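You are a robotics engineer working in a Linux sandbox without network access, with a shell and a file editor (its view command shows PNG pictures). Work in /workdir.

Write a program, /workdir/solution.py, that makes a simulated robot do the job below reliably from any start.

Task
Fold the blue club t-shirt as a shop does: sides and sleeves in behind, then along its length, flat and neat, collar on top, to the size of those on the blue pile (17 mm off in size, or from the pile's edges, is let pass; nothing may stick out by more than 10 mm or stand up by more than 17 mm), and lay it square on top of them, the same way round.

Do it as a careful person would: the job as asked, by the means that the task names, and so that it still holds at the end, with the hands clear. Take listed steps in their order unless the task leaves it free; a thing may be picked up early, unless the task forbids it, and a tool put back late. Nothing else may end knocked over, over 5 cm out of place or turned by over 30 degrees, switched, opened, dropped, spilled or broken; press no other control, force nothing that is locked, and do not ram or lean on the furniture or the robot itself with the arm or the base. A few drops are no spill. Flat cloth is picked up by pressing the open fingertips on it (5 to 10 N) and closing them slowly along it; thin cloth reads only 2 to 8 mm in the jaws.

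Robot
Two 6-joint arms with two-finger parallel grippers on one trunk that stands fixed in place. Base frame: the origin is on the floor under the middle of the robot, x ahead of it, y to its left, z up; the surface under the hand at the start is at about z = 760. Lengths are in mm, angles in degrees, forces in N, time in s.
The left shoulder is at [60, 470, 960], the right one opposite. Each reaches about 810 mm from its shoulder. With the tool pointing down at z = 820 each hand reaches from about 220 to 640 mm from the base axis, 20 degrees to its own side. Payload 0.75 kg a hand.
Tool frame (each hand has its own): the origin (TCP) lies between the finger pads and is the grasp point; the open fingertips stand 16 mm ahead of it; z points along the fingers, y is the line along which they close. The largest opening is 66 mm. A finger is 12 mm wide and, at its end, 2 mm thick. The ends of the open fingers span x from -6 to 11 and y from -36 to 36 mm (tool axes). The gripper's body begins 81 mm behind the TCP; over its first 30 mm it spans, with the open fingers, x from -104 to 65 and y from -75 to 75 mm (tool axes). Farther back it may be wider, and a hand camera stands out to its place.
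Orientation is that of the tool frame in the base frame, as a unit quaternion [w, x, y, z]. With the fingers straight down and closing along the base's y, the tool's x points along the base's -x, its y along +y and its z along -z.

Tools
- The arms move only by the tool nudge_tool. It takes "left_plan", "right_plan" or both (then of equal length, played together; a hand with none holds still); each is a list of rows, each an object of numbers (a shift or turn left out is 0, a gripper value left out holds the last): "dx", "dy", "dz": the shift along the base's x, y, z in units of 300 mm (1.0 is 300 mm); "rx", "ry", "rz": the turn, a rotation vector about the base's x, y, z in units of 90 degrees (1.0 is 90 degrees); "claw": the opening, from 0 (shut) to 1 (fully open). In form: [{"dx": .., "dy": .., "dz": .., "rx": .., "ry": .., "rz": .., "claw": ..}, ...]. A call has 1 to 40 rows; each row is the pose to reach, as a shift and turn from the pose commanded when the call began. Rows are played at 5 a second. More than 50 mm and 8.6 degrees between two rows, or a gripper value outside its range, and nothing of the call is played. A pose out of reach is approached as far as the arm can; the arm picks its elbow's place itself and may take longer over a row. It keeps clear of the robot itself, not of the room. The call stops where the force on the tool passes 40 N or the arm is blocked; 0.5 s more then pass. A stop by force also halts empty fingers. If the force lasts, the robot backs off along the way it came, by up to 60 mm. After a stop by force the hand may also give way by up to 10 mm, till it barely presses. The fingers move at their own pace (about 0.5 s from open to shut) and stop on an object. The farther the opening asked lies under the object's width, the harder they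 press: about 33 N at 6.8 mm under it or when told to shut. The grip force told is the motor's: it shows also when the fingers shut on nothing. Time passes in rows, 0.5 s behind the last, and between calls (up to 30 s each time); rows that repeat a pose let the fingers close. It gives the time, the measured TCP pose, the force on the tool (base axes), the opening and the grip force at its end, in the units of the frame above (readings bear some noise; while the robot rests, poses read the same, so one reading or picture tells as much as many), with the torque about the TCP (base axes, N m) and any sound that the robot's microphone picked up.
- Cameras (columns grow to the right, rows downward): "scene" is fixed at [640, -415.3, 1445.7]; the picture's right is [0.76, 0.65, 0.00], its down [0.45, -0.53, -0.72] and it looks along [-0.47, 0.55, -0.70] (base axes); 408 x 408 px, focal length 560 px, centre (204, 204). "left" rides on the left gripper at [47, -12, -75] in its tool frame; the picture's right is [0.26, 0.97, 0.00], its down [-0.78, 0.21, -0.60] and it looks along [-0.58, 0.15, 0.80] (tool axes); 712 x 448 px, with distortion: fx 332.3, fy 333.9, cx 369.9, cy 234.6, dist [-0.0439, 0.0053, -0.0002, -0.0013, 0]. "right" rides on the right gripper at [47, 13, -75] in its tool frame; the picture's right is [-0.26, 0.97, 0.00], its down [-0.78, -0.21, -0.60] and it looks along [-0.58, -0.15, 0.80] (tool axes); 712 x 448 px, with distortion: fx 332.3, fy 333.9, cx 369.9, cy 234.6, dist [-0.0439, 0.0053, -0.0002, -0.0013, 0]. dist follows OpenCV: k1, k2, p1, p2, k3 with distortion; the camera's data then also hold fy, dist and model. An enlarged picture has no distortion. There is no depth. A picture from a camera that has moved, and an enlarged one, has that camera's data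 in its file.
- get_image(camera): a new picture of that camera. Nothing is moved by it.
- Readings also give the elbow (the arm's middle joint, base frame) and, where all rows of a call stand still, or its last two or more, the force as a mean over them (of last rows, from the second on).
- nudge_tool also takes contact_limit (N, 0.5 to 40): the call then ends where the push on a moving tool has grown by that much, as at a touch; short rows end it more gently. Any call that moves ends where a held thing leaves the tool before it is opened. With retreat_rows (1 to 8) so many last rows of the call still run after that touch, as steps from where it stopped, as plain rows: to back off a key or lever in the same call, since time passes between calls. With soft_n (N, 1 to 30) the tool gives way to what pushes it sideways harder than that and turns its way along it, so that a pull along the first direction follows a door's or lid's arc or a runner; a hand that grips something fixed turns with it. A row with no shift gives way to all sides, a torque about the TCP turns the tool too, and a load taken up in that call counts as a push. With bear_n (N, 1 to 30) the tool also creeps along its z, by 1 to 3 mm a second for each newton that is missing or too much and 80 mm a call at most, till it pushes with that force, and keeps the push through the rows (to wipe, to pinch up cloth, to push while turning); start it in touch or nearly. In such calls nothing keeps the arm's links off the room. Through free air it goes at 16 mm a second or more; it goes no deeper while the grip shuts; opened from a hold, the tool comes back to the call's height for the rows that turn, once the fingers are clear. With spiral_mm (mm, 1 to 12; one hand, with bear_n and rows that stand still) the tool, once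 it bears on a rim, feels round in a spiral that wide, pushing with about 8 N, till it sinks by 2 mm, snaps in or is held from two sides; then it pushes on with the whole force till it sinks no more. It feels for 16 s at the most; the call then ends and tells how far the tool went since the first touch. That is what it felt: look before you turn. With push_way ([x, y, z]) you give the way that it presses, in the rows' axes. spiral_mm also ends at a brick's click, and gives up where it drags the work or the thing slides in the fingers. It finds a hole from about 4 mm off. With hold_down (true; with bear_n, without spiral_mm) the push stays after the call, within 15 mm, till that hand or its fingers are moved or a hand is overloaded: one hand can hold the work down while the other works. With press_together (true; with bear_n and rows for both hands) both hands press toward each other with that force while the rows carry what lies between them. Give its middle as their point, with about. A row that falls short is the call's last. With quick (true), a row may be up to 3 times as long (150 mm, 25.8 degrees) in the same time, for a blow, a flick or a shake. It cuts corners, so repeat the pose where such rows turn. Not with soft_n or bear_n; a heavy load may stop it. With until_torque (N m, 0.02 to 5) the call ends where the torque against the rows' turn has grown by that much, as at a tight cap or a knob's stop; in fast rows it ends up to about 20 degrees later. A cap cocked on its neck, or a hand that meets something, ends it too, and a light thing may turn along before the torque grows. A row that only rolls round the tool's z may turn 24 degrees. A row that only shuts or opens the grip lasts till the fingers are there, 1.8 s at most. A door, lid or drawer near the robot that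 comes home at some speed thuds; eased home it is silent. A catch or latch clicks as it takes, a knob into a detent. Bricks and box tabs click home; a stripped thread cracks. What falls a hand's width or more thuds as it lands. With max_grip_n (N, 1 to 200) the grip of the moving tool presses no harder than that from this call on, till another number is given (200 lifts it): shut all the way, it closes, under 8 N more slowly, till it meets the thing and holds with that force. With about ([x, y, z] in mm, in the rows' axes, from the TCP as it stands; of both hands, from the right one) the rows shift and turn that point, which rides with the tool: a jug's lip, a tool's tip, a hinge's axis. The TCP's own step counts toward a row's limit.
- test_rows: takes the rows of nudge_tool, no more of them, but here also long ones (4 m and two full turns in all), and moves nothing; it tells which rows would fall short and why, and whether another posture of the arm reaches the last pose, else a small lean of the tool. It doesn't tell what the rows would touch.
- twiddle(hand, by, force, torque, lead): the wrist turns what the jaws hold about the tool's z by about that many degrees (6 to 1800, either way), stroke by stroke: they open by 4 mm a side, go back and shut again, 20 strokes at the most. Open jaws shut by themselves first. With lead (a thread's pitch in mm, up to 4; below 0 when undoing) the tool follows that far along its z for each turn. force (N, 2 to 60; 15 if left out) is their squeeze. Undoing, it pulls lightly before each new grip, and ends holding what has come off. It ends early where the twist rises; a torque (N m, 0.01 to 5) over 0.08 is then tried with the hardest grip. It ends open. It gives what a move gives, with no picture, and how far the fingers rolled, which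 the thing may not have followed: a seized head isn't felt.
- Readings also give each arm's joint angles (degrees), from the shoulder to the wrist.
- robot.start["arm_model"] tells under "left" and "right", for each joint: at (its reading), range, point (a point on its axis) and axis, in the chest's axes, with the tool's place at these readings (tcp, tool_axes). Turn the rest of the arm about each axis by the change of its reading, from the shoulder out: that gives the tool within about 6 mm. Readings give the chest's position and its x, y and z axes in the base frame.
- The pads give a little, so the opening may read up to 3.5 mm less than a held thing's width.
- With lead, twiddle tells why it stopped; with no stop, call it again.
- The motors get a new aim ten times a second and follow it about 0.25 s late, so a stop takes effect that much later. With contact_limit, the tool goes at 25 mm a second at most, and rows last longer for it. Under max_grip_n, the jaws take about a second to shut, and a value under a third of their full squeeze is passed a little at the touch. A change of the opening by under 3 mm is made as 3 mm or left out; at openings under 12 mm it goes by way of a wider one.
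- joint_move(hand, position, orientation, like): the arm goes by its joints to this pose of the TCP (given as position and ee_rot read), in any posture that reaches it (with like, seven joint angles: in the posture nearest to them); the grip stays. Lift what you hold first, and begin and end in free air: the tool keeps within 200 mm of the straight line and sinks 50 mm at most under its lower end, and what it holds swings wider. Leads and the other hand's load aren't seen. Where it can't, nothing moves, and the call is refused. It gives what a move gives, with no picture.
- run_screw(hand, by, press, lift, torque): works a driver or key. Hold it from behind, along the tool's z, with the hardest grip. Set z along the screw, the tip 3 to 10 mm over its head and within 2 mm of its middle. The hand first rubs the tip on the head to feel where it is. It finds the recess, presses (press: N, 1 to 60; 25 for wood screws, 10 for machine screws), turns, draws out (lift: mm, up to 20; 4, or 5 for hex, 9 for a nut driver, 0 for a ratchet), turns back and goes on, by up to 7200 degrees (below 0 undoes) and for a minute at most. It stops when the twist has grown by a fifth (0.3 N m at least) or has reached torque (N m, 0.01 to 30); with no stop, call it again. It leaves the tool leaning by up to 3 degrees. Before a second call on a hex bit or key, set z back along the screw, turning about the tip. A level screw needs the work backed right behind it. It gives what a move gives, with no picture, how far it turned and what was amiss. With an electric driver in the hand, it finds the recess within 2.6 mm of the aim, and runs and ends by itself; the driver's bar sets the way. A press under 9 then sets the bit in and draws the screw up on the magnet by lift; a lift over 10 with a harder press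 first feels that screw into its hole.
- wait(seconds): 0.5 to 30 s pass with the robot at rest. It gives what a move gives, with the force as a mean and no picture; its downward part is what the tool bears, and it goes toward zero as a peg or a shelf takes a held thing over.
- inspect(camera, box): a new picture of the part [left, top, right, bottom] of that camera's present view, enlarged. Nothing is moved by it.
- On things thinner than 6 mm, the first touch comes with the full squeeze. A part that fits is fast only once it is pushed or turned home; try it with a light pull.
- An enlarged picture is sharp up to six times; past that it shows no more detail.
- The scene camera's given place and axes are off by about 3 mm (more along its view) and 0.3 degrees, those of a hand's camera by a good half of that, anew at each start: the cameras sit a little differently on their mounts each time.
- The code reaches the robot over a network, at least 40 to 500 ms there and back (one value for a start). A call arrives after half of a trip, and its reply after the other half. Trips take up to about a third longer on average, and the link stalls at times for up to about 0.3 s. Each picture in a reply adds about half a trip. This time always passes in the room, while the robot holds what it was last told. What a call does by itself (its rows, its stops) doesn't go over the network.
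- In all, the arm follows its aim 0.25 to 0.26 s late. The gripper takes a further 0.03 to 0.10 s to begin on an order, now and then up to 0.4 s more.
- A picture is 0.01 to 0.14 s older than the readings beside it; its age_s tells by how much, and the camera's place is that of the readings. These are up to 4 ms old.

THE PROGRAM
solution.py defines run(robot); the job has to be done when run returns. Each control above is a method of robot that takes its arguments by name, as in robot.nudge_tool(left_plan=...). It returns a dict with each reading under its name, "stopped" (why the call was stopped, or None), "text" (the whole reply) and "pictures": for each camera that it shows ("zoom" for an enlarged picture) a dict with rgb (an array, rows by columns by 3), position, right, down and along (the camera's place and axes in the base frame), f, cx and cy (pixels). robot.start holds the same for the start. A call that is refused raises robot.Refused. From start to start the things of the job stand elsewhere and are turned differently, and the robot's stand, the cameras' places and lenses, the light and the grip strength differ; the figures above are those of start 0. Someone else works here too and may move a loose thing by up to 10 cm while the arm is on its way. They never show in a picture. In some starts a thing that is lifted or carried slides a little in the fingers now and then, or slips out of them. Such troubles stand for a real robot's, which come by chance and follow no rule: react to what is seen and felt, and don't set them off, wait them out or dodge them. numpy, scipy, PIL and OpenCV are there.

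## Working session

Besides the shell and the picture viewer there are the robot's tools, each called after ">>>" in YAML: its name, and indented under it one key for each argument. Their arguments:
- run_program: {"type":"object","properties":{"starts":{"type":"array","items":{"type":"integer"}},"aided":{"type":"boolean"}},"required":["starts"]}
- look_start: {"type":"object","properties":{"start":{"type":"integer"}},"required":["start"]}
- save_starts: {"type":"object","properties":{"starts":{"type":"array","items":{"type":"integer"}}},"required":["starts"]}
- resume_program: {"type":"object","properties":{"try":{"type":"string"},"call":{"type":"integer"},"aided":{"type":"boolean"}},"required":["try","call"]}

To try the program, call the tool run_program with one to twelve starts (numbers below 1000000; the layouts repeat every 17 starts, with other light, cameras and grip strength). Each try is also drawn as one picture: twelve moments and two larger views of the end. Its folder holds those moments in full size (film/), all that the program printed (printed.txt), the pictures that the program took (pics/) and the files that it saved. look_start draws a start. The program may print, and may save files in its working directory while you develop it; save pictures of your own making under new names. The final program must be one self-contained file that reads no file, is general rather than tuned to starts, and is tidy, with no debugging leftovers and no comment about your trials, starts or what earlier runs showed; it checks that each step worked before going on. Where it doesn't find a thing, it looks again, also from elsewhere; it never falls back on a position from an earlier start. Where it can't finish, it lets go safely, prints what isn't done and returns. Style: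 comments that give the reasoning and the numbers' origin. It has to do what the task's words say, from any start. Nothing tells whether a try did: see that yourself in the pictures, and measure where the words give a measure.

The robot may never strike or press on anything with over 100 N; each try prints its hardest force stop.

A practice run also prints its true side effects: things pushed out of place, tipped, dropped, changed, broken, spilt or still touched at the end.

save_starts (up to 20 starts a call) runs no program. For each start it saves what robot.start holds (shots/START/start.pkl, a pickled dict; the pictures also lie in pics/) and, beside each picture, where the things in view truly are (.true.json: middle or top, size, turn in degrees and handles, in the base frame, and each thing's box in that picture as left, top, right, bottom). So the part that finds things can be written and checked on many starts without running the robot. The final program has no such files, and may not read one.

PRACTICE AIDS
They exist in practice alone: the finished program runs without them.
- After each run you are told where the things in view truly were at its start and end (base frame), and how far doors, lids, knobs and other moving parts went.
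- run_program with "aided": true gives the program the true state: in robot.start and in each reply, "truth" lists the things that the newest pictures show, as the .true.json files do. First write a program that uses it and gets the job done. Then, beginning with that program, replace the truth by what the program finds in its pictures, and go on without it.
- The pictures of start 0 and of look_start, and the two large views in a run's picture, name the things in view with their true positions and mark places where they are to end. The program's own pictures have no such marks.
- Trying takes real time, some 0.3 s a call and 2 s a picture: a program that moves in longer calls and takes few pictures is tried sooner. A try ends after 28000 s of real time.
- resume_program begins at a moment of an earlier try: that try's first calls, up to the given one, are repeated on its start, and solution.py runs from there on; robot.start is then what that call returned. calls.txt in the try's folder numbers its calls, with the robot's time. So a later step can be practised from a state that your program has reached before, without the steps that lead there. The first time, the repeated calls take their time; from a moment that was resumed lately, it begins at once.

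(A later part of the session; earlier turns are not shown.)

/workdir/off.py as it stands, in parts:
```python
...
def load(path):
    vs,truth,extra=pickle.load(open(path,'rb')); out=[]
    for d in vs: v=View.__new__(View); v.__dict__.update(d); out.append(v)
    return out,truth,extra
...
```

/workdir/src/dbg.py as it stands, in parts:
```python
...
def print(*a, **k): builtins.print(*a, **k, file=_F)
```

```bash
cd /workdir && cat src/g_pile.py src/dbg.py xlib.py exp.py
```

```text
# ---------------------------------------------------------------- the pile

SHARPEST = 0.24   # degrees a millimetre: two fingertips steer the pile round a radius of 240 mm


def pushed(poses, face, length, turn):
    """Where piles (rows of x, y, angle) get by an arc; `face` is the push's way from the collar's, in degrees."""
    way = np.radians(poses[..., 2] + face + turn / 2)
    return poses + np.stack(np.broadcast_arrays(length * np.cos(way), length * np.sin(way), turn), -1)


def points_of(poses, points):
    """Points of the pile for each of many poses: an array of poses by points by x and y."""
    cos, sin = (f(np.radians(poses[:, 2:])) for f in (np.cos, np.sin))
    d, n = np.asarray(points, float).T
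    return np.stack([poses[:, :1] + d * cos - n * sin, poses[:, 1:2] + d * sin + n * cos], -1)


def pose_of(frame):
    return np.r_[frame.origin, wrap(frame.angle)]


class Mover(Folder):

    def see_pile(self):
        """Find the pile afresh from straight above it."""
        views = []
        for turn in (40, -40):
            self.rig.go({"left": self.rig.arms["left"].gaze(at(self.pile.origin, PILE_TOP), turn, -15, 420)})
            views += self.look(["left"])
        self.pile_views = views
        frame = find_pile(views)
        if frame is None:
            raise Trouble("the pile is not in view")
        self.set_pile(frame)
        print('DBG pile', pose_of(frame), pile_truth())

    def push(self, face, length, turn):
        """Push the pile along an arc with both open fingertips, low on one of its sides."""
        rig, start = self.rig, pose_of(self.pile)
        half = (PILE_WIDTH if face % 180 else PILE_LENGTH) / 2 + 8
        self.set_pile(None)

        def behind(share, gap, height):
            pile = pushed(start, face, length * share, turn * share)
            tip = at(pile[:2] - heading(pile[2] + face) * (half + gap), height)
            # Pushing toward its own shoulder the hand goes backward, as the wrist can't roll that far.
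            facing = pile[2] + face
            backward = abs(wrap(facing - bearing(tip - rig.arms["left"].shoulder))) > 125
            return {"left": Pose(tip, tool_axes(facing + 180 * backward, 0 if backward else 10), JAWS)}

        def low():
            """The height that leaves the lower fingertip 3 mm over the table, after a look at the cover."""
            located = rig.look("left").located
            print('DBG low', located, rig.pose("left").tip, 33 * rig.pose("left").axes[2, 1])
            return 3.0 + 33 * abs(rig.pose("left").axes[2, 1])

        done = 0.0
        try:
            rig.go(behind(0, 35, 120), behind(0, 35, 55))
            low()
            rig.go(behind(0, 35, 24))
            height = low()
            rig.settle({"left": behind(0, 28, height + 1)["left"].tip}, 2, 1)
            for part in np.array_split(np.linspace(0, 1, 2 + int(length / 20)), 1 + int(length / 80)):
                rig.go(*(behind(share, 0, height) for share in part), step=12, fine=True)
                height, done = low(), part[-1]
        except Trouble as trouble:   # the next look at the pile tells how far it has got
            print('TROUBLE in push', trouble)
        end = pushed(start, face, length * done, turn * done)
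        back = np.r_[-heading(end[2] + face), 0.0]
        rig.go(*({"left": rig.pose("left").shifted(back * away + UP * up)} for away, up in ((22, 8), (35, 120))))
        print('DBG pushed', face, length, turn, end)
        self.set_pile(Frame(end[:2], end[2]))

    def next_push(self, miss, barred):
        """The first of the one or two pushes that leave the least `miss` (mm, for rows of poses)."""
        legs = np.array([(face, length, length * SHARPEST * steer) for face in (0, 90, 180, 270)
                         for length in np.arange(0, 310, 10.0) for steer in np.linspace(-1, 1, 9 if length else 1)])
        effort = 0.02 * legs[:, 1] + 0.05 * np.abs(legs[:, 2]) + 3 * (legs[:, 1] > 0)
        first = pushed(pose_of(self.pile), *legs.T)
        best = (np.inf, None)
        for i in np.flatnonzero((barred(first) <= 0) & (legs[:, 1] > 0)):
            ends = pushed(first[i], *legs.T)
            best = min(best, (effort[i] + np.min(effort + miss(ends) + np.maximum(barred(ends), 0)), i))
        return legs[best[1]]

    def bring_within_reach(self, left_end):
        shoulder = self.rig.arms["right"].shoulder[:2]
        box = mirrored([(-111, 92), (111, 92)])

        def barred(poses):
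            corners = points_of(poses, box)
            return np.maximum(self.edge + 10 - corners[..., 0].min(1), left_end + 30 - corners[..., 1].min(1))

        def miss(poses, reach=715.0):
            return np.maximum(np.linalg.norm(points_of(poses, [(70, -66)])[:, 0] - shoulder, axis=1) - reach, 0)

        for _ in range(5):
            if miss(pose_of(self.pile)[None], 745.0)[0] <= 0:
                return
            self.push(*self.next_push(miss, barred))
            self.see_pile()
        raise Trouble("the pile could not be brought within reach")

    def stack(self):
        packets = []

        def choose():
            frame, length = self.packet()
            packets.append((frame, length))
            ns = np.clip(self.sides(frame, length - np.array([70, 60, 50])).mean(0) + (21, -21), -68, 68)
            ds = [self.end(frame, length - 12, 1, n + np.array([-6, 0, 6])).mean() - self.inset for n in ns]
            return self.stances({hand: (frame((d, n)), frame.angle + 90) for hand, d, n in zip(HANDS, ds, ns)},
                                wrap(self.pile.angle + 180 - frame.angle) + 35, 90)

        self.take(choose, both(self.bite), 1.5, -1.0)
        (lying, length), pile = packets[-1], self.pile
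        hold = Hold(self, lying)
        n, free = hold.n + (-2, 2), hold.d - self.bite / 2 + 4
        print('DBG flip hold', hold.d, hold.n, 'length', length, 'free', free)
        # From the fold's place on the pile toward the robot: the packet is laid at negative d, on its other face.
        laid = Frame(pile((-length / 2, 0)), pile.angle + 180)
        middle = Frame((lying.origin + laid.origin) / 2, lying.angle + wrap(laid.angle - lying.angle) / 2)
        hold.move((lying, hold.d - 5, n, 45), (lying, 0.7 * free, n, 0.8 * free), (lying, 0.35 * free, n, free + 20),
                  (lying, 30, n, free + PILE_TOP + 25), step=20, stay=1)
        hold.move((middle, 20, n, free + PILE_TOP + 25), (laid, 0, n, free + PILE_TOP + 15), step=22, stay=3)
        dbg_hang(self, 'hang')
        hold.lower(*((laid, -free * ahead, n, PILE_TOP + free * up + 15) for ahead, up in
                     ((0.05, 0.9), (0.4, 0.78), (0.72, 0.5), (0.92, 0.22), (1.0, 0.03))))
        dump_views('laid', self.look(HANDS), edge=self.edge)
        self.let_go(both(self.bite), pile.axes[0])

    def bring_home(self, home):
        box = mirrored([(-111, 92), (111, 92)])

        def barred(poses):
            return self.edge + 5 - points_of(poses, box)[..., 0].min(1)

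        def miss(poses):
            return np.linalg.norm(poses[:, :2] - home[:2], axis=1) + 1.5 * np.abs(wrap(poses[:, 2] - home[2]))

        for _ in range(3):
            if miss(pose_of(self.pile)[None])[0] <= 30:
                return
            self.push(*self.next_push(miss, barred))
            self.see_pile()

import pickle, time, os
np.set_printoptions(precision=1, suppress=True, linewidth=160)
_LOG = dict(n=0, t0=time.time(), truth=None, clock=0)
class Spy:
    def __init__(s, robot):
        s._r = robot; s.start = robot.start; s.Refused = robot.Refused; s.calls = 0
        _LOG['truth'] = robot.start.get('truth')
    def __getattr__(s, name):
        fn = getattr(s._r, name)
        def call(**kw):
            t = time.time(); r = fn(**kw); s.calls += 1; _LOG['calls'] = _LOG.get('calls', 0) + 1
            if r.get('truth'): _LOG['truth'] = r['truth'] + [t for t in _LOG['truth'] or [] if t['name'] not in [u['name'] for u in r['truth']]]
            if 'left_position' in r:
                _LOG['clock'] = r['clock']
                hs = [h for h in HANDS if h + '_plan' in kw] or HANDS
                extra = [l for l in r['text'].split('\n') if not l.startswith(('left_', 'right_', 'chest', 'clock', 'left joints', 'right joints'))]
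                opts = {k: v for k, v in kw.items() if not k.endswith('_plan')}
                print(f"   #{_LOG['calls']} t={r['clock']} real={time.time()-t:.0f} n={len(kw.get(hs[0]+'_plan', []))} {opts or ''}",
                      *[f"{h[0]}:{r[h+'_position']} w={r[h+'_grip_width']} F={r[h+'_ft_force']}" for h in hs], ' | '.join(extra)[:260], *([r[h+'_joint angles'] for h in hs] if 'out of reach' in r['text'] else []))
            return r
        return call
def shirt_truth():
    for t in _LOG['truth'] or []:
        if t['name'].startswith('blue'): return t
def save_state(name, obj):
    pickle.dump((obj, _LOG.get('calls', 0)), open(name + '.pkl', 'wb'))
def save_top(name, views, marks=(), height=0.0):
    im, _ = top_view(views, height)
    im = np.ascontiguousarray(im[..., ::-1])
    for k, p in enumerate(marks):
        c = tuple(np.int32(np.round(to_cells(p))))
        cv2.circle(im, c, 3, [(0,255,0),(0,255,255),(255,0,255),(255,255,0),(255,255,255)][k % 5], -1)
    im = np.ascontiguousarray(im[::-1, ::-1])
    for y in range(-700, 700, 100): cv2.putText(im, str(y), (int(999 - (y + 810) / CELL) - 12, 515), 0, 0.35, (255, 255, 255), 1)
    for x in range(200, 900, 100): cv2.putText(im, str(x), (200, int(519 - (x - 150) / CELL) + 4), 0, 0.35, (255, 255, 255), 1)
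    cv2.imwrite(name + '.png', im[40:, 195:930])

def dump_rig(rig, name='state', **extra):
    d = dict(sum=rig.map.sum, weight=rig.map.weight, model=_LOG['model'], calls=_LOG.get('calls', 0), extra=extra,
             arms={h: dict(a.__dict__, aim=a.aim.__dict__) for h, a in rig.arms.items()})
    pickle.dump(d, open(name + '.pkl', 'wb')); print('state', name, 'after call', d['calls'])
def new_rig(robot, path=None):
    robot = Spy(robot)
    if path is None:
        _LOG['model'] = {k: robot.start[k] for k in ('arm_model', 'chest position')}
        return Rig(robot)
    d = pickle.load(open(path, 'rb'))
    _LOG['model'] = d['model']; _LOG['calls'] = d['calls']
    st = dict(robot.start)
    if 'left_position' not in st: st = dict(robot.wait(seconds=0.5))
    st.update(d['model']); robot.start = st
    rig = Rig(robot)
    rig.map = TableMap.__new__(TableMap); rig.map.sum, rig.map.weight = d['sum'], d['weight']
    for h, a in d['arms'].items():
        if isinstance(a, dict): rig.arms[h].__dict__.update(a); rig.arms[h].aim = Pose(**a['aim'])
        else: rig.arms[h].sightings, rig.arms[h].moves, rig.arms[h].aim = a[0], a[1], Pose(*a[2])
    rig.extra = d['extra']
    return rig
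def dump_views(name, views, **extra):
    pickle.dump(([v.__dict__ for v in views], _LOG['truth'], extra), open(name + '.views', 'wb'))
def start_no():
    import re
    m = re.search(r'start(\d+)', os.getcwd()); return int(m.group(1)) if m else -1
import builtins
_F = open('log.txt', 'a', buffering=1) if os.path.basename(os.getcwd()) != 'workdir' else None
def print(*a, **k): builtins.print(*a, **k, file=_F)
def pile_truth():
    T=sorted([t for t in _LOG['truth'] or [] if t['name'].startswith('folded')],key=lambda t:-t['centre'][2])
    return [(np.array(t['centre'][:2]),t['yaw']+90,t['tilt'],t['centre'][2]) for t in T]
def snapshot(b,name,marks=(),lines=(),state=True):
    """top picture + views + resumable state"""
    s=b.sight; t=shirt_truth()
    tm=(t['own_corners']+[t['neck']]) if t else []
    if t: print(name,'truth',np.array(tm).tolist(),'top',t['top_z'],'open',t['lies_open'])
    im,_=top_view(s.views,6); im=np.ascontiguousarray(im[...,::-1])
    for c in cv2.findContours(s.cloth.astype(np.uint8),cv2.RETR_EXTERNAL,cv2.CHAIN_APPROX_SIMPLE)[0]: cv2.polylines(im,[c],True,(0,255,255),1)
    for l in lines: cv2.polylines(im,[np.int32(np.round(to_cells(np.array(l))))],True,(255,0,255),1)
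    for k,p in enumerate(tm): cv2.circle(im,tuple(np.int32(np.round(to_cells(np.array(p))))),3,[(0,255,0),(0,255,255),(255,0,255),(255,255,0),(255,255,255)][k%5],-1)
    for p in marks: cv2.drawMarker(im,tuple(np.int32(np.round(to_cells(np.array(p))))),(0,0,255),cv2.MARKER_CROSS,9,2)
    r0=int((b.edge-70-150)/CELL); im=np.ascontiguousarray(im[r0:r0+400,110:760][::-1,::-1])
    cv2.putText(im,f"{start_no()} {name} e={b.edge:.0f} t={_LOG['clock']:.0f}",(4,392),0,0.6,(0,255,255),1)
    cv2.imwrite(name+'.png',im)
    dump_views(name,s.views,edge=b.edge,pile=(b.pile.origin,b.pile.angle))
    if state:
        rig=b.rig
        d=dict(sum=rig.map.sum,weight=rig.map.weight,model=_LOG['model'],calls=_LOG.get('calls',0),edge=b.edge,pile=(b.pile.origin,b.pile.angle),views=[v.__dict__ for v in s.views],truth=_LOG['truth'],
               arms={h:dict(a.__dict__,aim=a.aim.__dict__,pile=None) for h,a in rig.arms.items()})
        pickle.dump(d,open(name+'.pkl','wb')); print('state',name,'after call',d['calls'])
def new_bench(robot,path=None,cls=None):
    robot=Spy(robot); cls=cls or Bench
    if path is None:
        _LOG['model']={k:robot.start[k] for k in ('arm_model','chest position')}
        return cls(robot)
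    d=pickle.load(open(path,'rb')); _LOG['model']=d['model']; _LOG['calls']=d['calls']; _LOG['truth']=d['truth']
    st=dict(robot.start)
    if 'left_position' not in st: st=dict(robot.wait(seconds=0.5))
    st.update(d['model']); robot.start=st
    b=cls.__new__(cls); b.rig=rig=Rig(robot); b.edge=d['edge']
    rig.map=TableMap.__new__(TableMap); rig.map.sum,rig.map.weight=d['sum'],d['weight']
    for h,a in d['arms'].items(): rig.arms[h].__dict__.update(a); rig.arms[h].aim=Pose(**a['aim'])
    b.set_pile(Frame(*d['pile'])); V=[]
    for x in d['views']: v=View.__new__(View); v.__dict__.update(x); V.append(v)
    b.sight=Sight(V,b.pile)
    return b
def zoom(b,name,p,half=230):
    v=View(b.rig.robot.start['pictures']['scene'],'scene') if 'scene' in b.rig.robot.start.get('pictures',{}) else View(b.rig.robot.get_image(camera='scene')['pictures']['scene'],'scene')
    c=v.project(np.array(p,float)); r=half*560/norm(np.array(p)-v.place)
    c=np.clip(c,r,408-r) if r<204 else np.array([204,204]); r=min(r,204)
    im=b.rig.robot.inspect(camera='scene',box=[int(c[0]-r),int(c[1]-r),int(c[0]+r),int(c[1]+r)])['pictures']['zoom']['rgb']
    im=np.ascontiguousarray(np.asarray(im)[...,::-1]); cv2.putText(im,f"{start_no()} {name}",(4,im.shape[0]-8),0,0.8,(0,255,255),2); cv2.imwrite('z_'+name+'.png',im)
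def dbg_hang(b,name,p=None,half=170):
    if p is None: p=np.mean([b.rig.pose(h).tip for h in HANDS],0); p[2]=(p[2]+TABLE_Z+20)/2
    zoom(b,name,p,half)
    t=shirt_truth()
    if t: print(name,'own',np.array(t['own_corners']+[t['neck']]).astype(int).tolist(),'top',t['top_z'],'w',[b.rig.arms[h].opening for h in HANDS])
def pile_shot(b,name,side=True):
    b.rig.go({'right':outlook(OVER_PILE)['right']})
    V=[]; arm=b.rig.arms['left']; c=at(b.pile.origin,PILE_TOP+25)
    for turn,lean,dist in ((30,-15,380),(30,0,380)):
        b.rig.go({'left':arm.gaze(c,turn,lean,dist)}); V+=b.look(['left'])
    if side:
        b.rig.go({'left':Pose(at(b.pile((0,250)),75),tool_axes(b.pile.angle-95,42),JAWS)}); V+=b.look(['left'])
        b.rig.go({'left':b.rig.pose('left').shifted(UP*100)})
    dump_views(name,V,edge=b.edge,pile=(b.pile.origin,b.pile.angle))
    t=shirt_truth(); p,a,_,_=pile_truth()[0]; F=Frame(p,a)
    print(name,'pile',pile_truth(),'seen',pose_of(b.pile)); print(name,'corners',F.local(np.array(t['corners'])).round().tolist(),'neck',F.local(np.array(t['neck'])),'top',t['top_z'])
    im,_=top_view(V[:1],62); im=np.ascontiguousarray(im[...,::-1])
    M=np.float32([to_cells(F((150,150))),to_cells(F((150,-150))),to_cells(F((-150,150)))])
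    im=cv2.warpAffine(im,cv2.getAffineTransform(M,np.float32([(0,0),(450,0),(0,450)])),(450,450),flags=cv2.INTER_CUBIC)
    cv2.rectangle(im,(int(1.5*(150-94.5)),int(1.5*(150-114.5))),(int(1.5*(150+94.5)),int(1.5*(150+114.5))),(0,255,255),1)
    cv2.putText(im,f"{start_no()} {name} top={t['top_z']-802:.0f}",(4,442),0,0.6,(0,255,255),2); cv2.imwrite(name+'.png',im)
    if side: cv2.imwrite(name+'_side.png',V[2].rgb[::-1,::-1,::-1])
RESUME={}
STARTS=[0,1,2,3,5,7,8,9,12,13,15,16]
def run(robot):
    k=start_no(); resumed=robot.start.get('clock',0)>5 or 'clock' not in robot.start
    b=new_bench(robot,RESUME[k] if resumed else None,Mover); i=STARTS.index(k)
    b.hem_bite=34; b.patience=430; b.gather=60; b.cuff=8; b.gap=20; b.bite=46; b.inset=20
    b.sweep=(None,25)[i%2]; b.squeeze=(3,3,7)[i//2%3]
    print('variant',b.sweep,b.squeeze)
    try:
        while True:
            b.spread()
            try:
                b.fold_far(); snapshot(b,'strip')
                b.fold_hem(); snapshot(b,'packet')
                b.packet(); break
            except Trouble as e:
                print('TROUBLE',e); b.put_down(); b.survey(); snapshot(b,'undone')
        b.see_pile(); home=pose_of(b.pile); b.bring_within_reach(b.sight.points[:,1].max()); b.survey(8.0); snapshot(b,'ready')
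        b.stack(); pile_shot(b,'stacked')
        if _LOG['clock']<580: b.bring_home(home); pile_shot(b,'home',False)
    except Trouble as e:
        print('TROUBLE',e); b.put_down(); b.survey(); snapshot(b,'trouble')
```

```bash
cd /workdir && cat mont.py crop.py seq.py st.sh; ls runs | tail -30; ls runs/032_start3 runs/032_start8 runs/032_start16
```

```text
import sys,cv2,numpy as np,os
def mont(files,out,cols=2,h=448):
    ims=[]
    for f in files:
        i=cv2.imread(f) if isinstance(f,str) else f
        i=cv2.resize(i,(int(i.shape[1]*h/i.shape[0]),h),interpolation=cv2.INTER_AREA if i.shape[0]>h else cv2.INTER_LINEAR)
        if isinstance(f,str): cv2.putText(i,os.path.basename(f)[:-4],(4,16),0,0.5,(0,255,255),1)
        ims.append(i)
    w=max(i.shape[1] for i in ims)
    ims=[np.pad(i,((0,0),(0,w-i.shape[1]),(0,0))) for i in ims]
    while len(ims)%cols: ims.append(ims[0]*0)
    cv2.imwrite(out,np.vstack([np.hstack(ims[k:k+cols]) for k in range(0,len(ims),cols)]))
if __name__=='__main__':
    mont(sys.argv[3:],'v/m.png',int(sys.argv[1]),int(sys.argv[2]))
# crop.py NAME RUN x0 x1 y0 y1 scale starts... : fine top views, brightened
exec(open('off.py').read())
def fine(V,x0,x1,y0,y1,k=2.0,h=10):
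    X,Y=np.meshgrid(np.arange(x1,x0,-1/k),np.arange(y1,y0,-1/k),indexing='ij'); P=np.dstack([X,Y,X*0+TABLE_Z+h]).astype(np.float32)
    tot=0; W=0
    for v in V:
        uv=np.ascontiguousarray(v.project(P),np.float32); c=cv2.remap(v.rgb,uv,None,cv2.INTER_CUBIC); s=cv2.remap(v.clear*255,uv,None,cv2.INTER_LINEAR)>250
        w=s/np.linalg.norm(P-v.place,axis=2)**40*1e100; tot=tot+c*w[...,None]; W=W+w
    im=tot/(W[...,None]+1e-300); b=im[...,2]>1.5*im[...,0]
    g=190/np.percentile(im[...,2][b],90) if b.sum()>100 else 1
    return np.ascontiguousarray(np.clip(im*g,0,255).astype(np.uint8)[...,::-1])
if __name__=='__main__':
    name,run=sys.argv[1:3]; dx0,dx1,y0,y1,k,cols=map(float,sys.argv[3:9]); ims=[]
    for s in sys.argv[9:]:
        fs=sorted(glob.glob(f'runs/{run}_start{s}/{name}.views'))
        if not fs: continue
        V,T,e=load(fs[-1]); x1=e['edge']+dx1; im=fine(V,e['edge']+dx0,x1,y0,y1,k)
        if T:
          for j,p in enumerate(corners(T)): cv2.circle(im,(int((y1-p[1])*k),int((x1-p[0])*k)),4,[(0,255,0),(0,255,255),(255,0,255),(255,255,0),(255,255,255)][j],-1)
        cv2.putText(im,f'{s} {os.path.basename(fs[-1])[:-6]}',(4,18),0,0.6,(0,255,255),2); ims.append(im)
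    mont(ims,'v/m.png',int(cols),ims[0].shape[0])
import sys,glob,os,cv2,numpy as np,re
run=sys.argv[1]; ks=sys.argv[3:]; h=int(sys.argv[2]); rows=[]
for k in ks:
    fs=sorted([f for f in glob.glob(f'runs/{run}_start{k}/*.png') if os.path.exists(f[:-4]+'.views') and 'stacked' not in f and 'wiped' not in f],key=os.path.getmtime)
    names=[l.split()[0] for l in open(f'runs/{run}_start{k}/log.txt') if re.match(r'\S+ truth',l)]
    fs=[f'runs/{run}_start{k}/{n}.png' for n in names if n!='a_heap'] or fs
    ims=[]
    for f in fs:
        i=cv2.imread(f)[40:,90:620]; i=cv2.resize(i,(int(i.shape[1]*h/i.shape[0]),h),interpolation=cv2.INTER_AREA)
        cv2.putText(i,f'{k} '+os.path.basename(f)[:-4],(3,13),0,0.5,(0,255,255),2); ims.append(i)
    if ims: rows.append(np.hstack(ims))
w=max(r.shape[1] for r in rows)
cv2.imwrite('v/m.png',np.vstack([np.pad(r,((0,0),(0,w-r.shape[1]),(0,0))) for r in rows]))
#!/bin/bash
cd /workdir; date; for d in $(ls -d runs/$1_start* | sort -V); do echo "${d#runs/}: $(grep -h '^variant\|^[a-z0-9_]* truth\|TROUBLE\|^[a-z]* corners' $d/log.txt | sed 's/ truth.*//; s/ corners.*//' | cut -c1-90 | tr '\n' ' ')"; done
030_start2
030_start3
030_start5
030_start7
030_start8
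030_start9
031_start0
031_start1
031_start12
031_start13
031_start15
031_start16
031_start2
031_start3
031_start5
031_start7
031_start8
031_start9
032_start0
032_start1
032_start12
032_start13
032_start15
032_start16
032_start2
032_start3
032_start5
032_start7
032_start8
032_start9
runs/032_start16:
b0_first.png
b0_first.views
b0_line.png
b0_line.views
b0_open.pkl
b0_open.png
b0_open.views
b1_turn.pkl
b1_turn.png
b1_turn.views
calls.txt
film
film.png
hemmid.views
log.txt
packet.pkl
packet.png
packet.views
pics
printed.txt
ready.pkl
ready.png
ready.views
solution.py
strip.pkl
strip.png
strip.views
trouble.pkl
trouble.png
trouble.views
z_hang.png
z_over.png

runs/032_start3:
b0_first.png
b0_first.views
b0_line.png
b0_line.views
b0_open.pkl
b0_open.png
b0_open.views
b1_turn.pkl
b1_turn.png
b1_turn.views
calls.txt
film
film.png
hemmid.views
home.png
home.views
laid.views
log.txt
packet.pkl
packet.png
packet.views
pics
printed.txt
ready.pkl
ready.png
ready.views
solution.py
stacked.png
stacked.views
stacked_side.png
strip.pkl
strip.png
strip.views
z_hang.png
z_over.png

runs/032_start8:
b0_first.png
b0_first.views
b0_line.png
b0_line.views
b0_open.pkl
b0_open.png
b0_open.views
b1_first.png
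b1_first.views
b1_line.png
b1_line.views
b1_open.pkl
b1_open.png
b1_open.views
b2_turn.pkl
b2_turn.png
b2_turn.views
b3_turn.pkl
b3_turn.png
b3_turn.views
calls.txt
film
film.png
hemmid.views
laid.views
log.txt
packet.pkl
packet.png
packet.views
pics
printed.txt
ready.pkl
ready.png
ready.views
solution.py
stacked.png
stacked.views
stacked_side.png
strip.pkl
strip.png
strip.views
trouble.pkl
trouble.png
trouble.views
z_hang.png
z_over.png
```

View /workdir/start0/pics/000_scene.png

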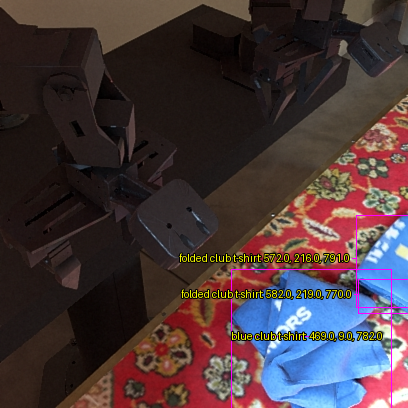

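```bash
cd /workdir && python3 crop.py strip 032 0 260 -450 50 1.2 3 2 3 5 7 8 12 15 16 && cp v/m.png v/a.png && python3 crop.py packet 032 0 270 -240 80 1.4 4 2 3 5 7 8 12 15 16 && cp v/m.png v/b.png
```

```text
(no output)
```

View /workdir/v/a.png

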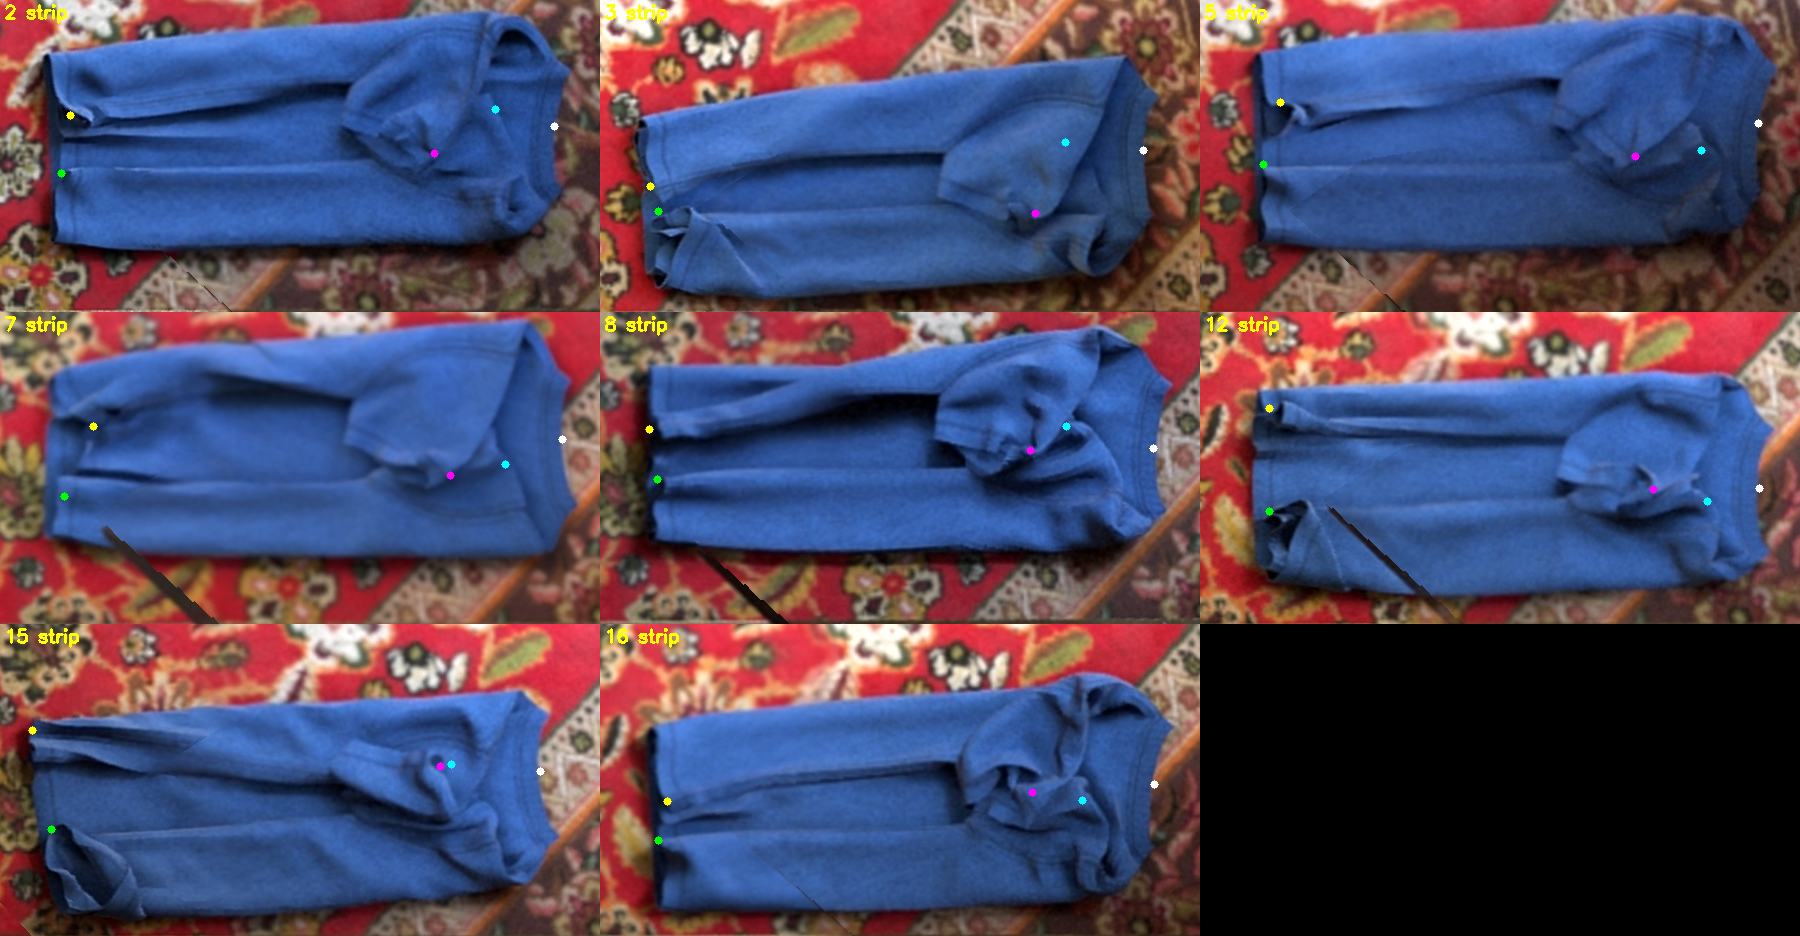

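View /workdir/v/b.png

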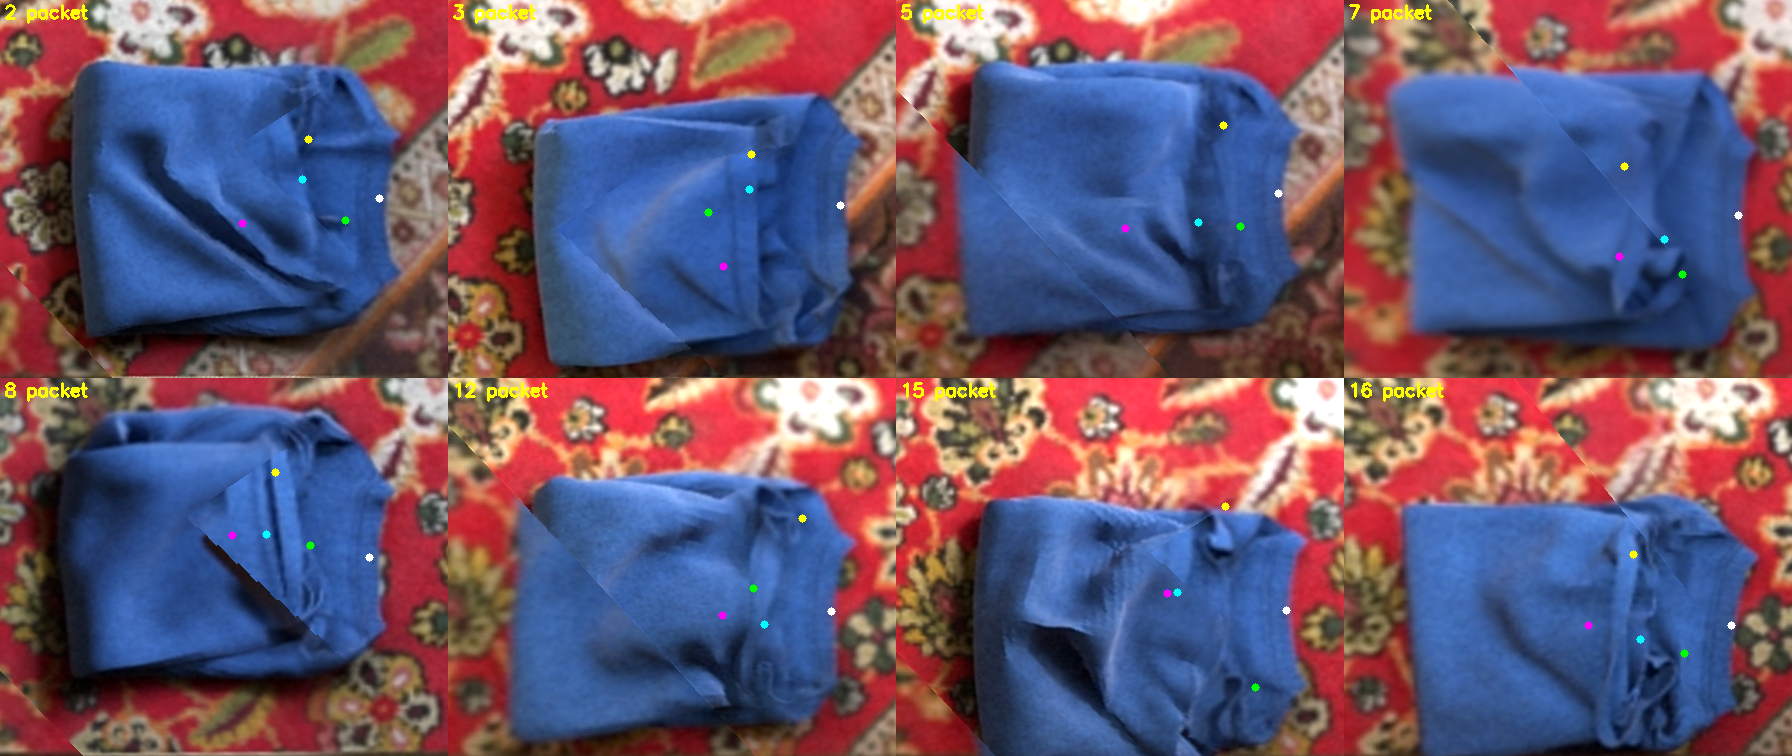

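```bash
cd /workdir && python3 mont.py 4 440 runs/032_start{3,8,16,7}/z_hang.png runs/032_start3/stacked.png runs/032_start3/stacked_side.png runs/032_start8/stacked.png runs/032_start8/stacked_side.png; python3 - <<'E'
import pickle
V,T,e=pickle.load(open('runs/032_start3/stacked.views','rb'))
for t in T: print(t)
E
```

```text
{'name': 'blue club t-shirt', 'centre': [403.0, 132.0, 812.0], 'corners': [[298.0, 130.0, 793.0], [337.0, 46.0, 771.0], [526.0, 108.0, 813.0], [517.0, 266.0, 816.0]], 'top_z': 869.0, 'own_corners': [[391.0, 46.0, 773.0], [346.0, 79.0, 780.0], [448.0, 106.0, 803.0], [457.0, 168.0, 804.0]], 'lies_open': 0.26, 'neck': [520.0, 160.0, 803.0]}
{'name': 'folded club t-shirt', 'centre': [430.0, 171.0, 791.0], 'size': [189.0, 229.0, 21.0], 'yaw': -98.0, 'tilt': 0, 'foot_top_z': [781.0, 802.0]}
{'name': 'folded club t-shirt', 'centre': [439.0, 169.0, 770.0], 'size': [189.0, 229.0, 21.0], 'yaw': -99.0, 'tilt': 0, 'foot_top_z': [758.0, 782.0]}
{'name': 'string hook', 'centre': [803.0, 603.0, 765.0], 'size': [99.0, 15.0, 11.0], 'yaw': 96.0, 'tilt': 0, 'foot_top_z': [760.0, 771.0]}
{'name': 'stringing awl', 'centre': [796.0, 667.0, 766.0], 'size': [152.0, 13.0, 13.0], 'yaw': 70.0, 'tilt': 0, 'foot_top_z': [760.0, 773.0]}
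{'name': 'towel-grip racket', 'centre': [623.0, 877.0, 773.0], 'size': [200.0, 670.0, 39.0], 'yaw': 62.0, 'tilt': 1, 'foot_top_z': [746.0, 800.0]}
```

View /workdir/v/m.png

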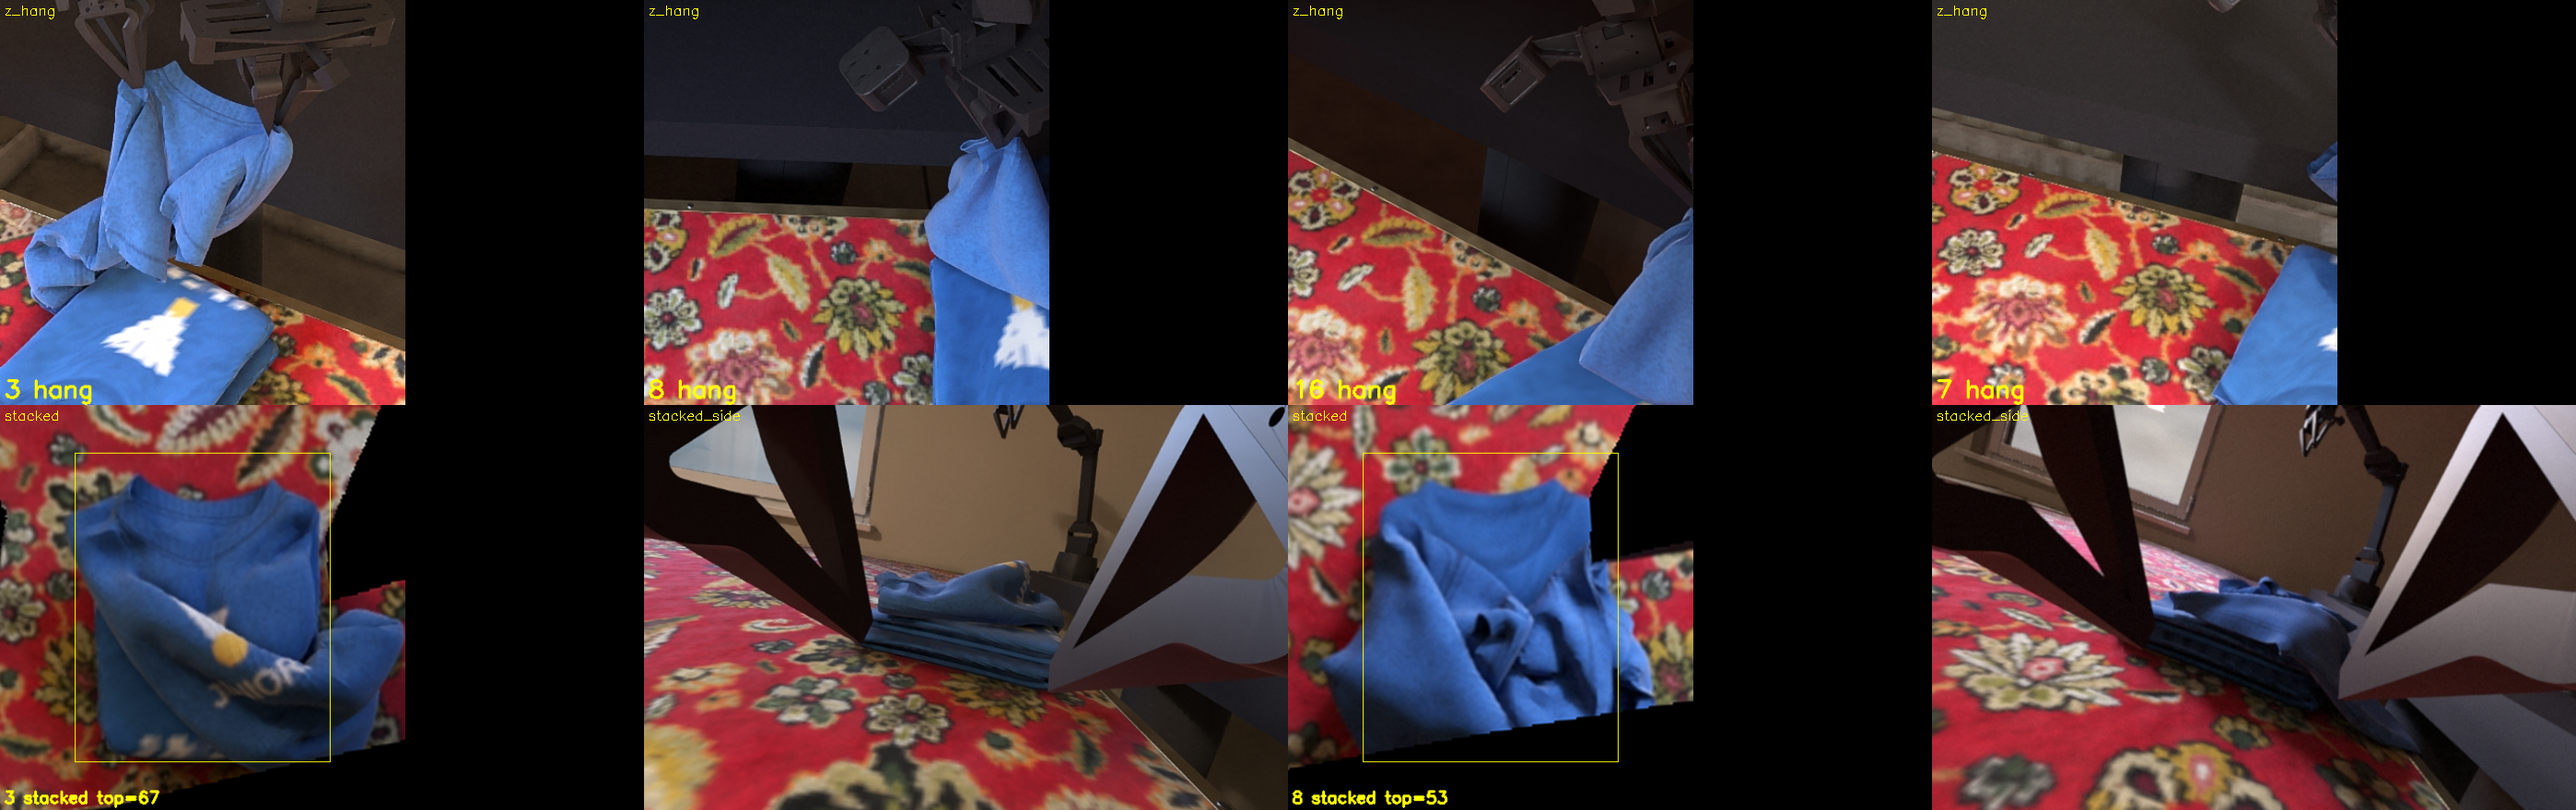

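```bash
cd /workdir && for s in 3 16; do echo == $s; awk '/^state ready/{f=1} f' runs/032_start$s/log.txt | cut -c1-330 | head -32; done; grep -h "^state" runs/032_start{3,5}/log.txt; grep -B1 "^state" runs/032_start3/log.txt | cut -c1-200 | tail -12
```

```text
== 3
state ready after call 155
DBG packet [394.5 -93.3] -84 width [176.5 179.  177.5 179.  183.5 180.5] fold [-109.5 -111.  -122.5 -111.5 -103. ] collar [104.5 111.  110.5 108.5 110.  109.  109.  110.  111.  113.5 118.  126.  118. ]
   #156 t=328.2 real=3 n=14  l:[331.4, -159.9, 830.8] w=65.9 F=[-3.8, 15.0, 3.9] r:[471.8, -179.1, 858.4] w=63.6 F=[-8.6, -5.7, 0.4] 
   #159 t=331.6 real=5 n=2  l:[336.6, -163.7, 785.9] w=47.0 F=[-1.9, 4.9, 3.3] r:[476.5, -177.9, 809.3] w=47.6 F=[-3.1, -1.0, 2.8] 
   #160 t=332.6 real=5 n=2  l:[336.3, -164.5, 781.7] w=47.0 F=[-3.5, 15.1, 5.6] r:[474.7, -179.3, 795.1] w=47.6 F=[-8.7, -5.7, 1.9] 
   #161 t=333.6 real=7 n=2  l:[337.3, -165.9, 776.7] w=47.5 F=[-3.5, 14.8, 12.2] r:[479.2, -176.3, 782.3] w=47.2 F=[-10.7, -7.6, 9.3] 
   #162 t=337.0 real=29 n=1 {'max_grip_n': 3} l:[342.5, -164.8, 775.9] w=17.9 F=[-0.2, 7.6, 8.8] r:[479.7, -171.3, 781.3] w=8.3 F=[-3.7, -1.3, 4.9] 
DBG pinch {'left': (array([6.8, 0.4, 9.1]), 17.9, -34, 52), 'right': (array([1.9, 5.6, 2.7]), 8.3, 6, 0)}
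DBG flip hold [190.3 198.7] [-61.2  70.5] length 235.8846153846154 free [171.3 179.7]
   #163 t=341.3 real=32 n=18  l:[316.7, -16.1, 999.5] w=5.3 F=[5.7, -15.5, 1.0] r:[459.5, -6.4, 1015.3] w=2.2 F=[14.0, 16.1, 4.9] 
   #164 t=345.9 real=34 n=19  l:[312.4, 246.3, 1011.0] w=4.2 F=[-8.2, 3.0, -3.9] r:[299.5, 108.6, 1004.1] w=2.2 F=[5.9, 12.1, 1.8] 
hang own [[391, 48, 776], [345, 79, 781], [371, 119, 885], [352, 167, 922], [279, 187, 981]] top 1009.0 w [4.2, 2.2]
   #166 t=350.9 real=41 n=20  l:[481.6, 229.5, 842.0] w=4.2 F=[-10.2, 4.2, 0.8] r:[485.1, 75.8, 830.8] w=2.2 F=[-12.7, -10.1, 3.9] 
   #167 t=351.9 real=11 n=2  l:[486.9, 231.3, 838.8] w=4.2 F=[-11.1, 4.6, 2.2] r:[483.0, 80.8, 836.5] w=2.2 F=[-1.3, -1.8, -3.0] 
DBG lowered {'left': (array([ 0.8,  2. , -0.9]), 4.2, -136, 0), 'right': (array([-1.3,  1.1, -1.7]), 2.2, -85, 52)}
   #170 t=354.8 real=18 n=1  l:[489.6, 232.8, 838.9] w=12.9 F=[-9.5, 4.4, 0.4] r:[483.5, 81.2, 838.3] w=13.3 F=[-2.7, -2.9, -2.3] 
   #171 t=356.4 real=14 n=5  l:[534.2, 230.3, 844.2] w=45.6 F=[-12.8, 4.2, 1.0] r:[525.7, 75.6, 846.9] w=46.3 F=[3.7, 3.1, 0.6] 
   #172 t=357.7 real=9 n=3  l:[532.1, 227.2, 932.6] w=45.6 F=[0.3, 0.1, -5.4] r:[527.4, 69.4, 922.9] w=46.3 F=[0.8, -0.8, -4.9] 
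   #173 t=361.4 real=5 n=14  r:[383.0, -293.8, 1187.1] w=65.9 F=[9.9, 6.2, 8.3] 
   #174 t=365.5 real=4 n=17  l:[376.8, 160.1, 1121.6] w=63.7 F=[-11.4, 10.6, -8.6] 
   #176 t=367.1 real=1 n=1  l:[341.6, 164.2, 1114.3] w=63.7 F=[7.5, -8.2, 5.5] 
   #178 t=372.2 real=4 n=17  l:[462.1, 434.4, 858.5] w=63.7 F=[-7.6, -2.0, 1.6] 
   #180 t=374.1 real=2 n=3  l:[460.0, 429.4, 960.6] w=63.7 F=[-0.6, -0.6, -5.3] 
stacked pile [(array([430., 171.]), -8.0, 0, 791.0), (array([439., 169.]), -9.0, 0, 770.0)] seen [425.7 171.4  -6.8]
stacked corners [[-125.0, -59.0], [-75.0, -137.0], [104.0, -49.0], [73.0, 106.0]] neck [90.7  1.6] top 869.0
   #181 t=377.7 real=5 n=12  l:[406.9, 44.4, 832.8] w=63.7 F=[1.5, -1.4, 2.6] 
DBG low True [406.5  43.5 816.4] 0.7467544190540415
   #183 t=379.1 real=15 n=1  l:[409.7, 42.0, 803.7] w=63.7 F=[-4.0, 4.7, 3.3] 
DBG low True [409.   41.  787.5] 0.863340835526305
   #185 t=380.7 real=22 n=2  l:[411.2, 41.5, 790.7] w=64.1 F=[-9.0, 9.4, 12.7] 
   #186 t=388.4 real=112 n=34  l:[419.0, 136.4, 781.4] w=65.7 F=[-7.8, 2.3, 13.3] 
DBG low False [418.  134.2 765.3] 2.1786707151890345
== 16
state ready after call 128
DBG packet [383. -80.] -88 width [184.5 183.  181.  176.5 178.  181. ] fold [-106.5 -105.5 -106.  -105.  -102.5] collar [116.5 117.  113.5 113.  113.5 118.  117.  118.5 121.5 125.5 130.5 129.5 119. ]
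   #129 t=343.4 real=3 n=15  l:[316.9, -147.5, 843.8] w=66.0 F=[-2.6, 14.4, 4.2] r:[453.9, -154.8, 852.4] w=65.6 F=[-8.3, -7.4, 1.7] 
   #132 t=347.7 real=4 n=3  l:[316.4, -149.1, 795.7] w=51.2 F=[-3.4, 15.4, 3.8] r:[454.6, -158.6, 800.3] w=49.6 F=[-0.8, -0.7, 4.7] 
   #133 t=349.1 real=8 n=2  l:[318.2, -152.7, 790.2] w=45.2 F=[-3.3, 16.0, 4.5] r:[460.2, -166.1, 797.2] w=46.4 F=[-5.2, -3.4, 2.6] 
   #134 t=350.9 real=13 n=2  l:[320.9, -157.3, 781.3] w=45.2 F=[-2.6, 13.5, 9.5] r:[465.3, -164.9, 783.2] w=45.6 F=[-7.0, -2.7, 9.7] 
   #135 t=355.1 real=39 n=1 {'max_grip_n': 7} l:[329.3, -155.4, 781.0] w=4.4 F=[0.2, 1.5, 5.5] r:[465.3, -161.3, 783.1] w=9.2 F=[0.2, 1.6, 8.6] 
DBG pinch {'left': (array([10.2, -2.7,  9.3]), 4.4, -23, 40), 'right': (array([4.6, 5.8, 5.9]), 9.2, 2, 0)}
DBG flip hold [193.2 191.9] [-57.4  72.8] length 235.96153846153845 free [174.2 172.9]
   #136 t=359.8 real=47 n=18  l:[317.8, 3.1, 1011.8] w=2.8 F=[3.9, -12.2, -1.1] r:[458.0, 9.7, 1013.9] w=2.8 F=[13.8, 14.4, 3.3] 
   #137 t=365.3 real=54 n=22  l:[360.7, 316.3, 1021.2] w=2.8 F=[-7.7, 3.6, -3.1] r:[300.0, 200.1, 995.9] w=2.8 F=[-1.3, -6.6, 0.7] 
hang own [[311, 320, 969], [320, 234, 937], [348, 273, 885], [258, 283, 819], [255, 238, 926]] top 1020.0 w [2.8, 2.8]
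   #139 t=367.8 real=13 n=25  l:[357.5, 314.9, 1023.6] w=2.8 F=[-10.0, 4.1, -2.1] r:[309.3, 203.4, 973.1] w=2.8 F=[7.2, 16.6, -0.8] left hand out of reach, approached as far as the arm can: row 3 (row 3: joint 5 at its end (1 is at the shoulder); short by 4.0 mm and 8.0 degrees) [24.4, 23.8, 0.0, 74.5, 6.5, 125.2, -109.1] [70.7,
TROUBLE a move has failed: the right arm fell short
DBG close -6.8046111195562275 [460.4 -27.2 795. ] [ 421.6 -132.8  795. ]
DBG close -3.887965669841492 [460.4 -27.2 795. ] [ 421.6 -132.8  795. ]
   #140 t=373.6 real=43 n=23  l:[463.1, -12.3, 806.9] w=2.8 F=[-9.4, 7.5, 3.8] r:[418.4, -131.5, 836.0] w=2.8 F=[0.8, 0.6, 2.4] 
   #141 t=375.8 real=15 n=1  l:[463.7, -11.0, 805.6] w=39.6 F=[-6.4, 4.1, 0.2] r:[418.3, -131.9, 835.3] w=40.0 F=[-2.1, 1.0, 1.2] 
   #142 t=377.6 real=10 n=4  l:[462.4, -6.9, 880.5] w=39.6 F=[1.5, 0.3, -5.0] r:[411.6, -128.3, 947.3] w=40.0 F=[-0.8, 0.8, -4.3] 
   #143 t=380.8 real=7 n=11  l:[375.9, 197.7, 1199.5] w=65.6 F=[-8.6, 6.8, -9.5] r:[399.4, -435.4, 1231.6] w=66.0 F=[-6.6, -0.8, -9.1] 
trouble truth [[446.0, -72.0, 806.0], [379.0, -134.0, 801.0], [368.0, -159.0, 788.0], [320.0, -136.0, 784.0], [415.0, -210.0, 818.0]] top 847.0 open 0.24
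state trouble after call 145
state b0_open after call 57
state b1_turn after call 74
state strip after call 89
state packet after call 120
state ready after call 155
state b0_open after call 46
state b1_turn after call 63
state strip after call 77
state packet after call 95
--
b1_turn truth [[367.0, -1.0, 769.0], [527.0, 26.0, 762.0], [645.0, -294.0, 761.0], [444.0, -342.0, 774.0], [421.0, -405.0, 762.0]] top 797.0 open 0.72
state b1_turn after call 74
--
strip truth [[373.0, 1.0, 777.0], [394.0, 8.0, 778.0], [372.0, -313.0, 789.0], [431.0, -338.0, 781.0], [424.0, -403.0, 762.0]] top 798.0 open 0.49
state strip after call 89
--
packet truth [[408.0, -106.0, 780.0], [449.0, -137.0, 770.0], [369.0, -117.0, 783.0], [424.0, -135.0, 774.0], [413.0, -200.0, 762.0]] top 805.0 open 0.28
state packet after call 120
--
ready truth [[408.0, -106.0, 780.0], [449.0, -137.0, 770.0], [369.0, -117.0, 783.0], [424.0, -135.0, 774.0], [413.0, -200.0, 762.0]] top 805.0 open 0.28
state ready after call 155
```

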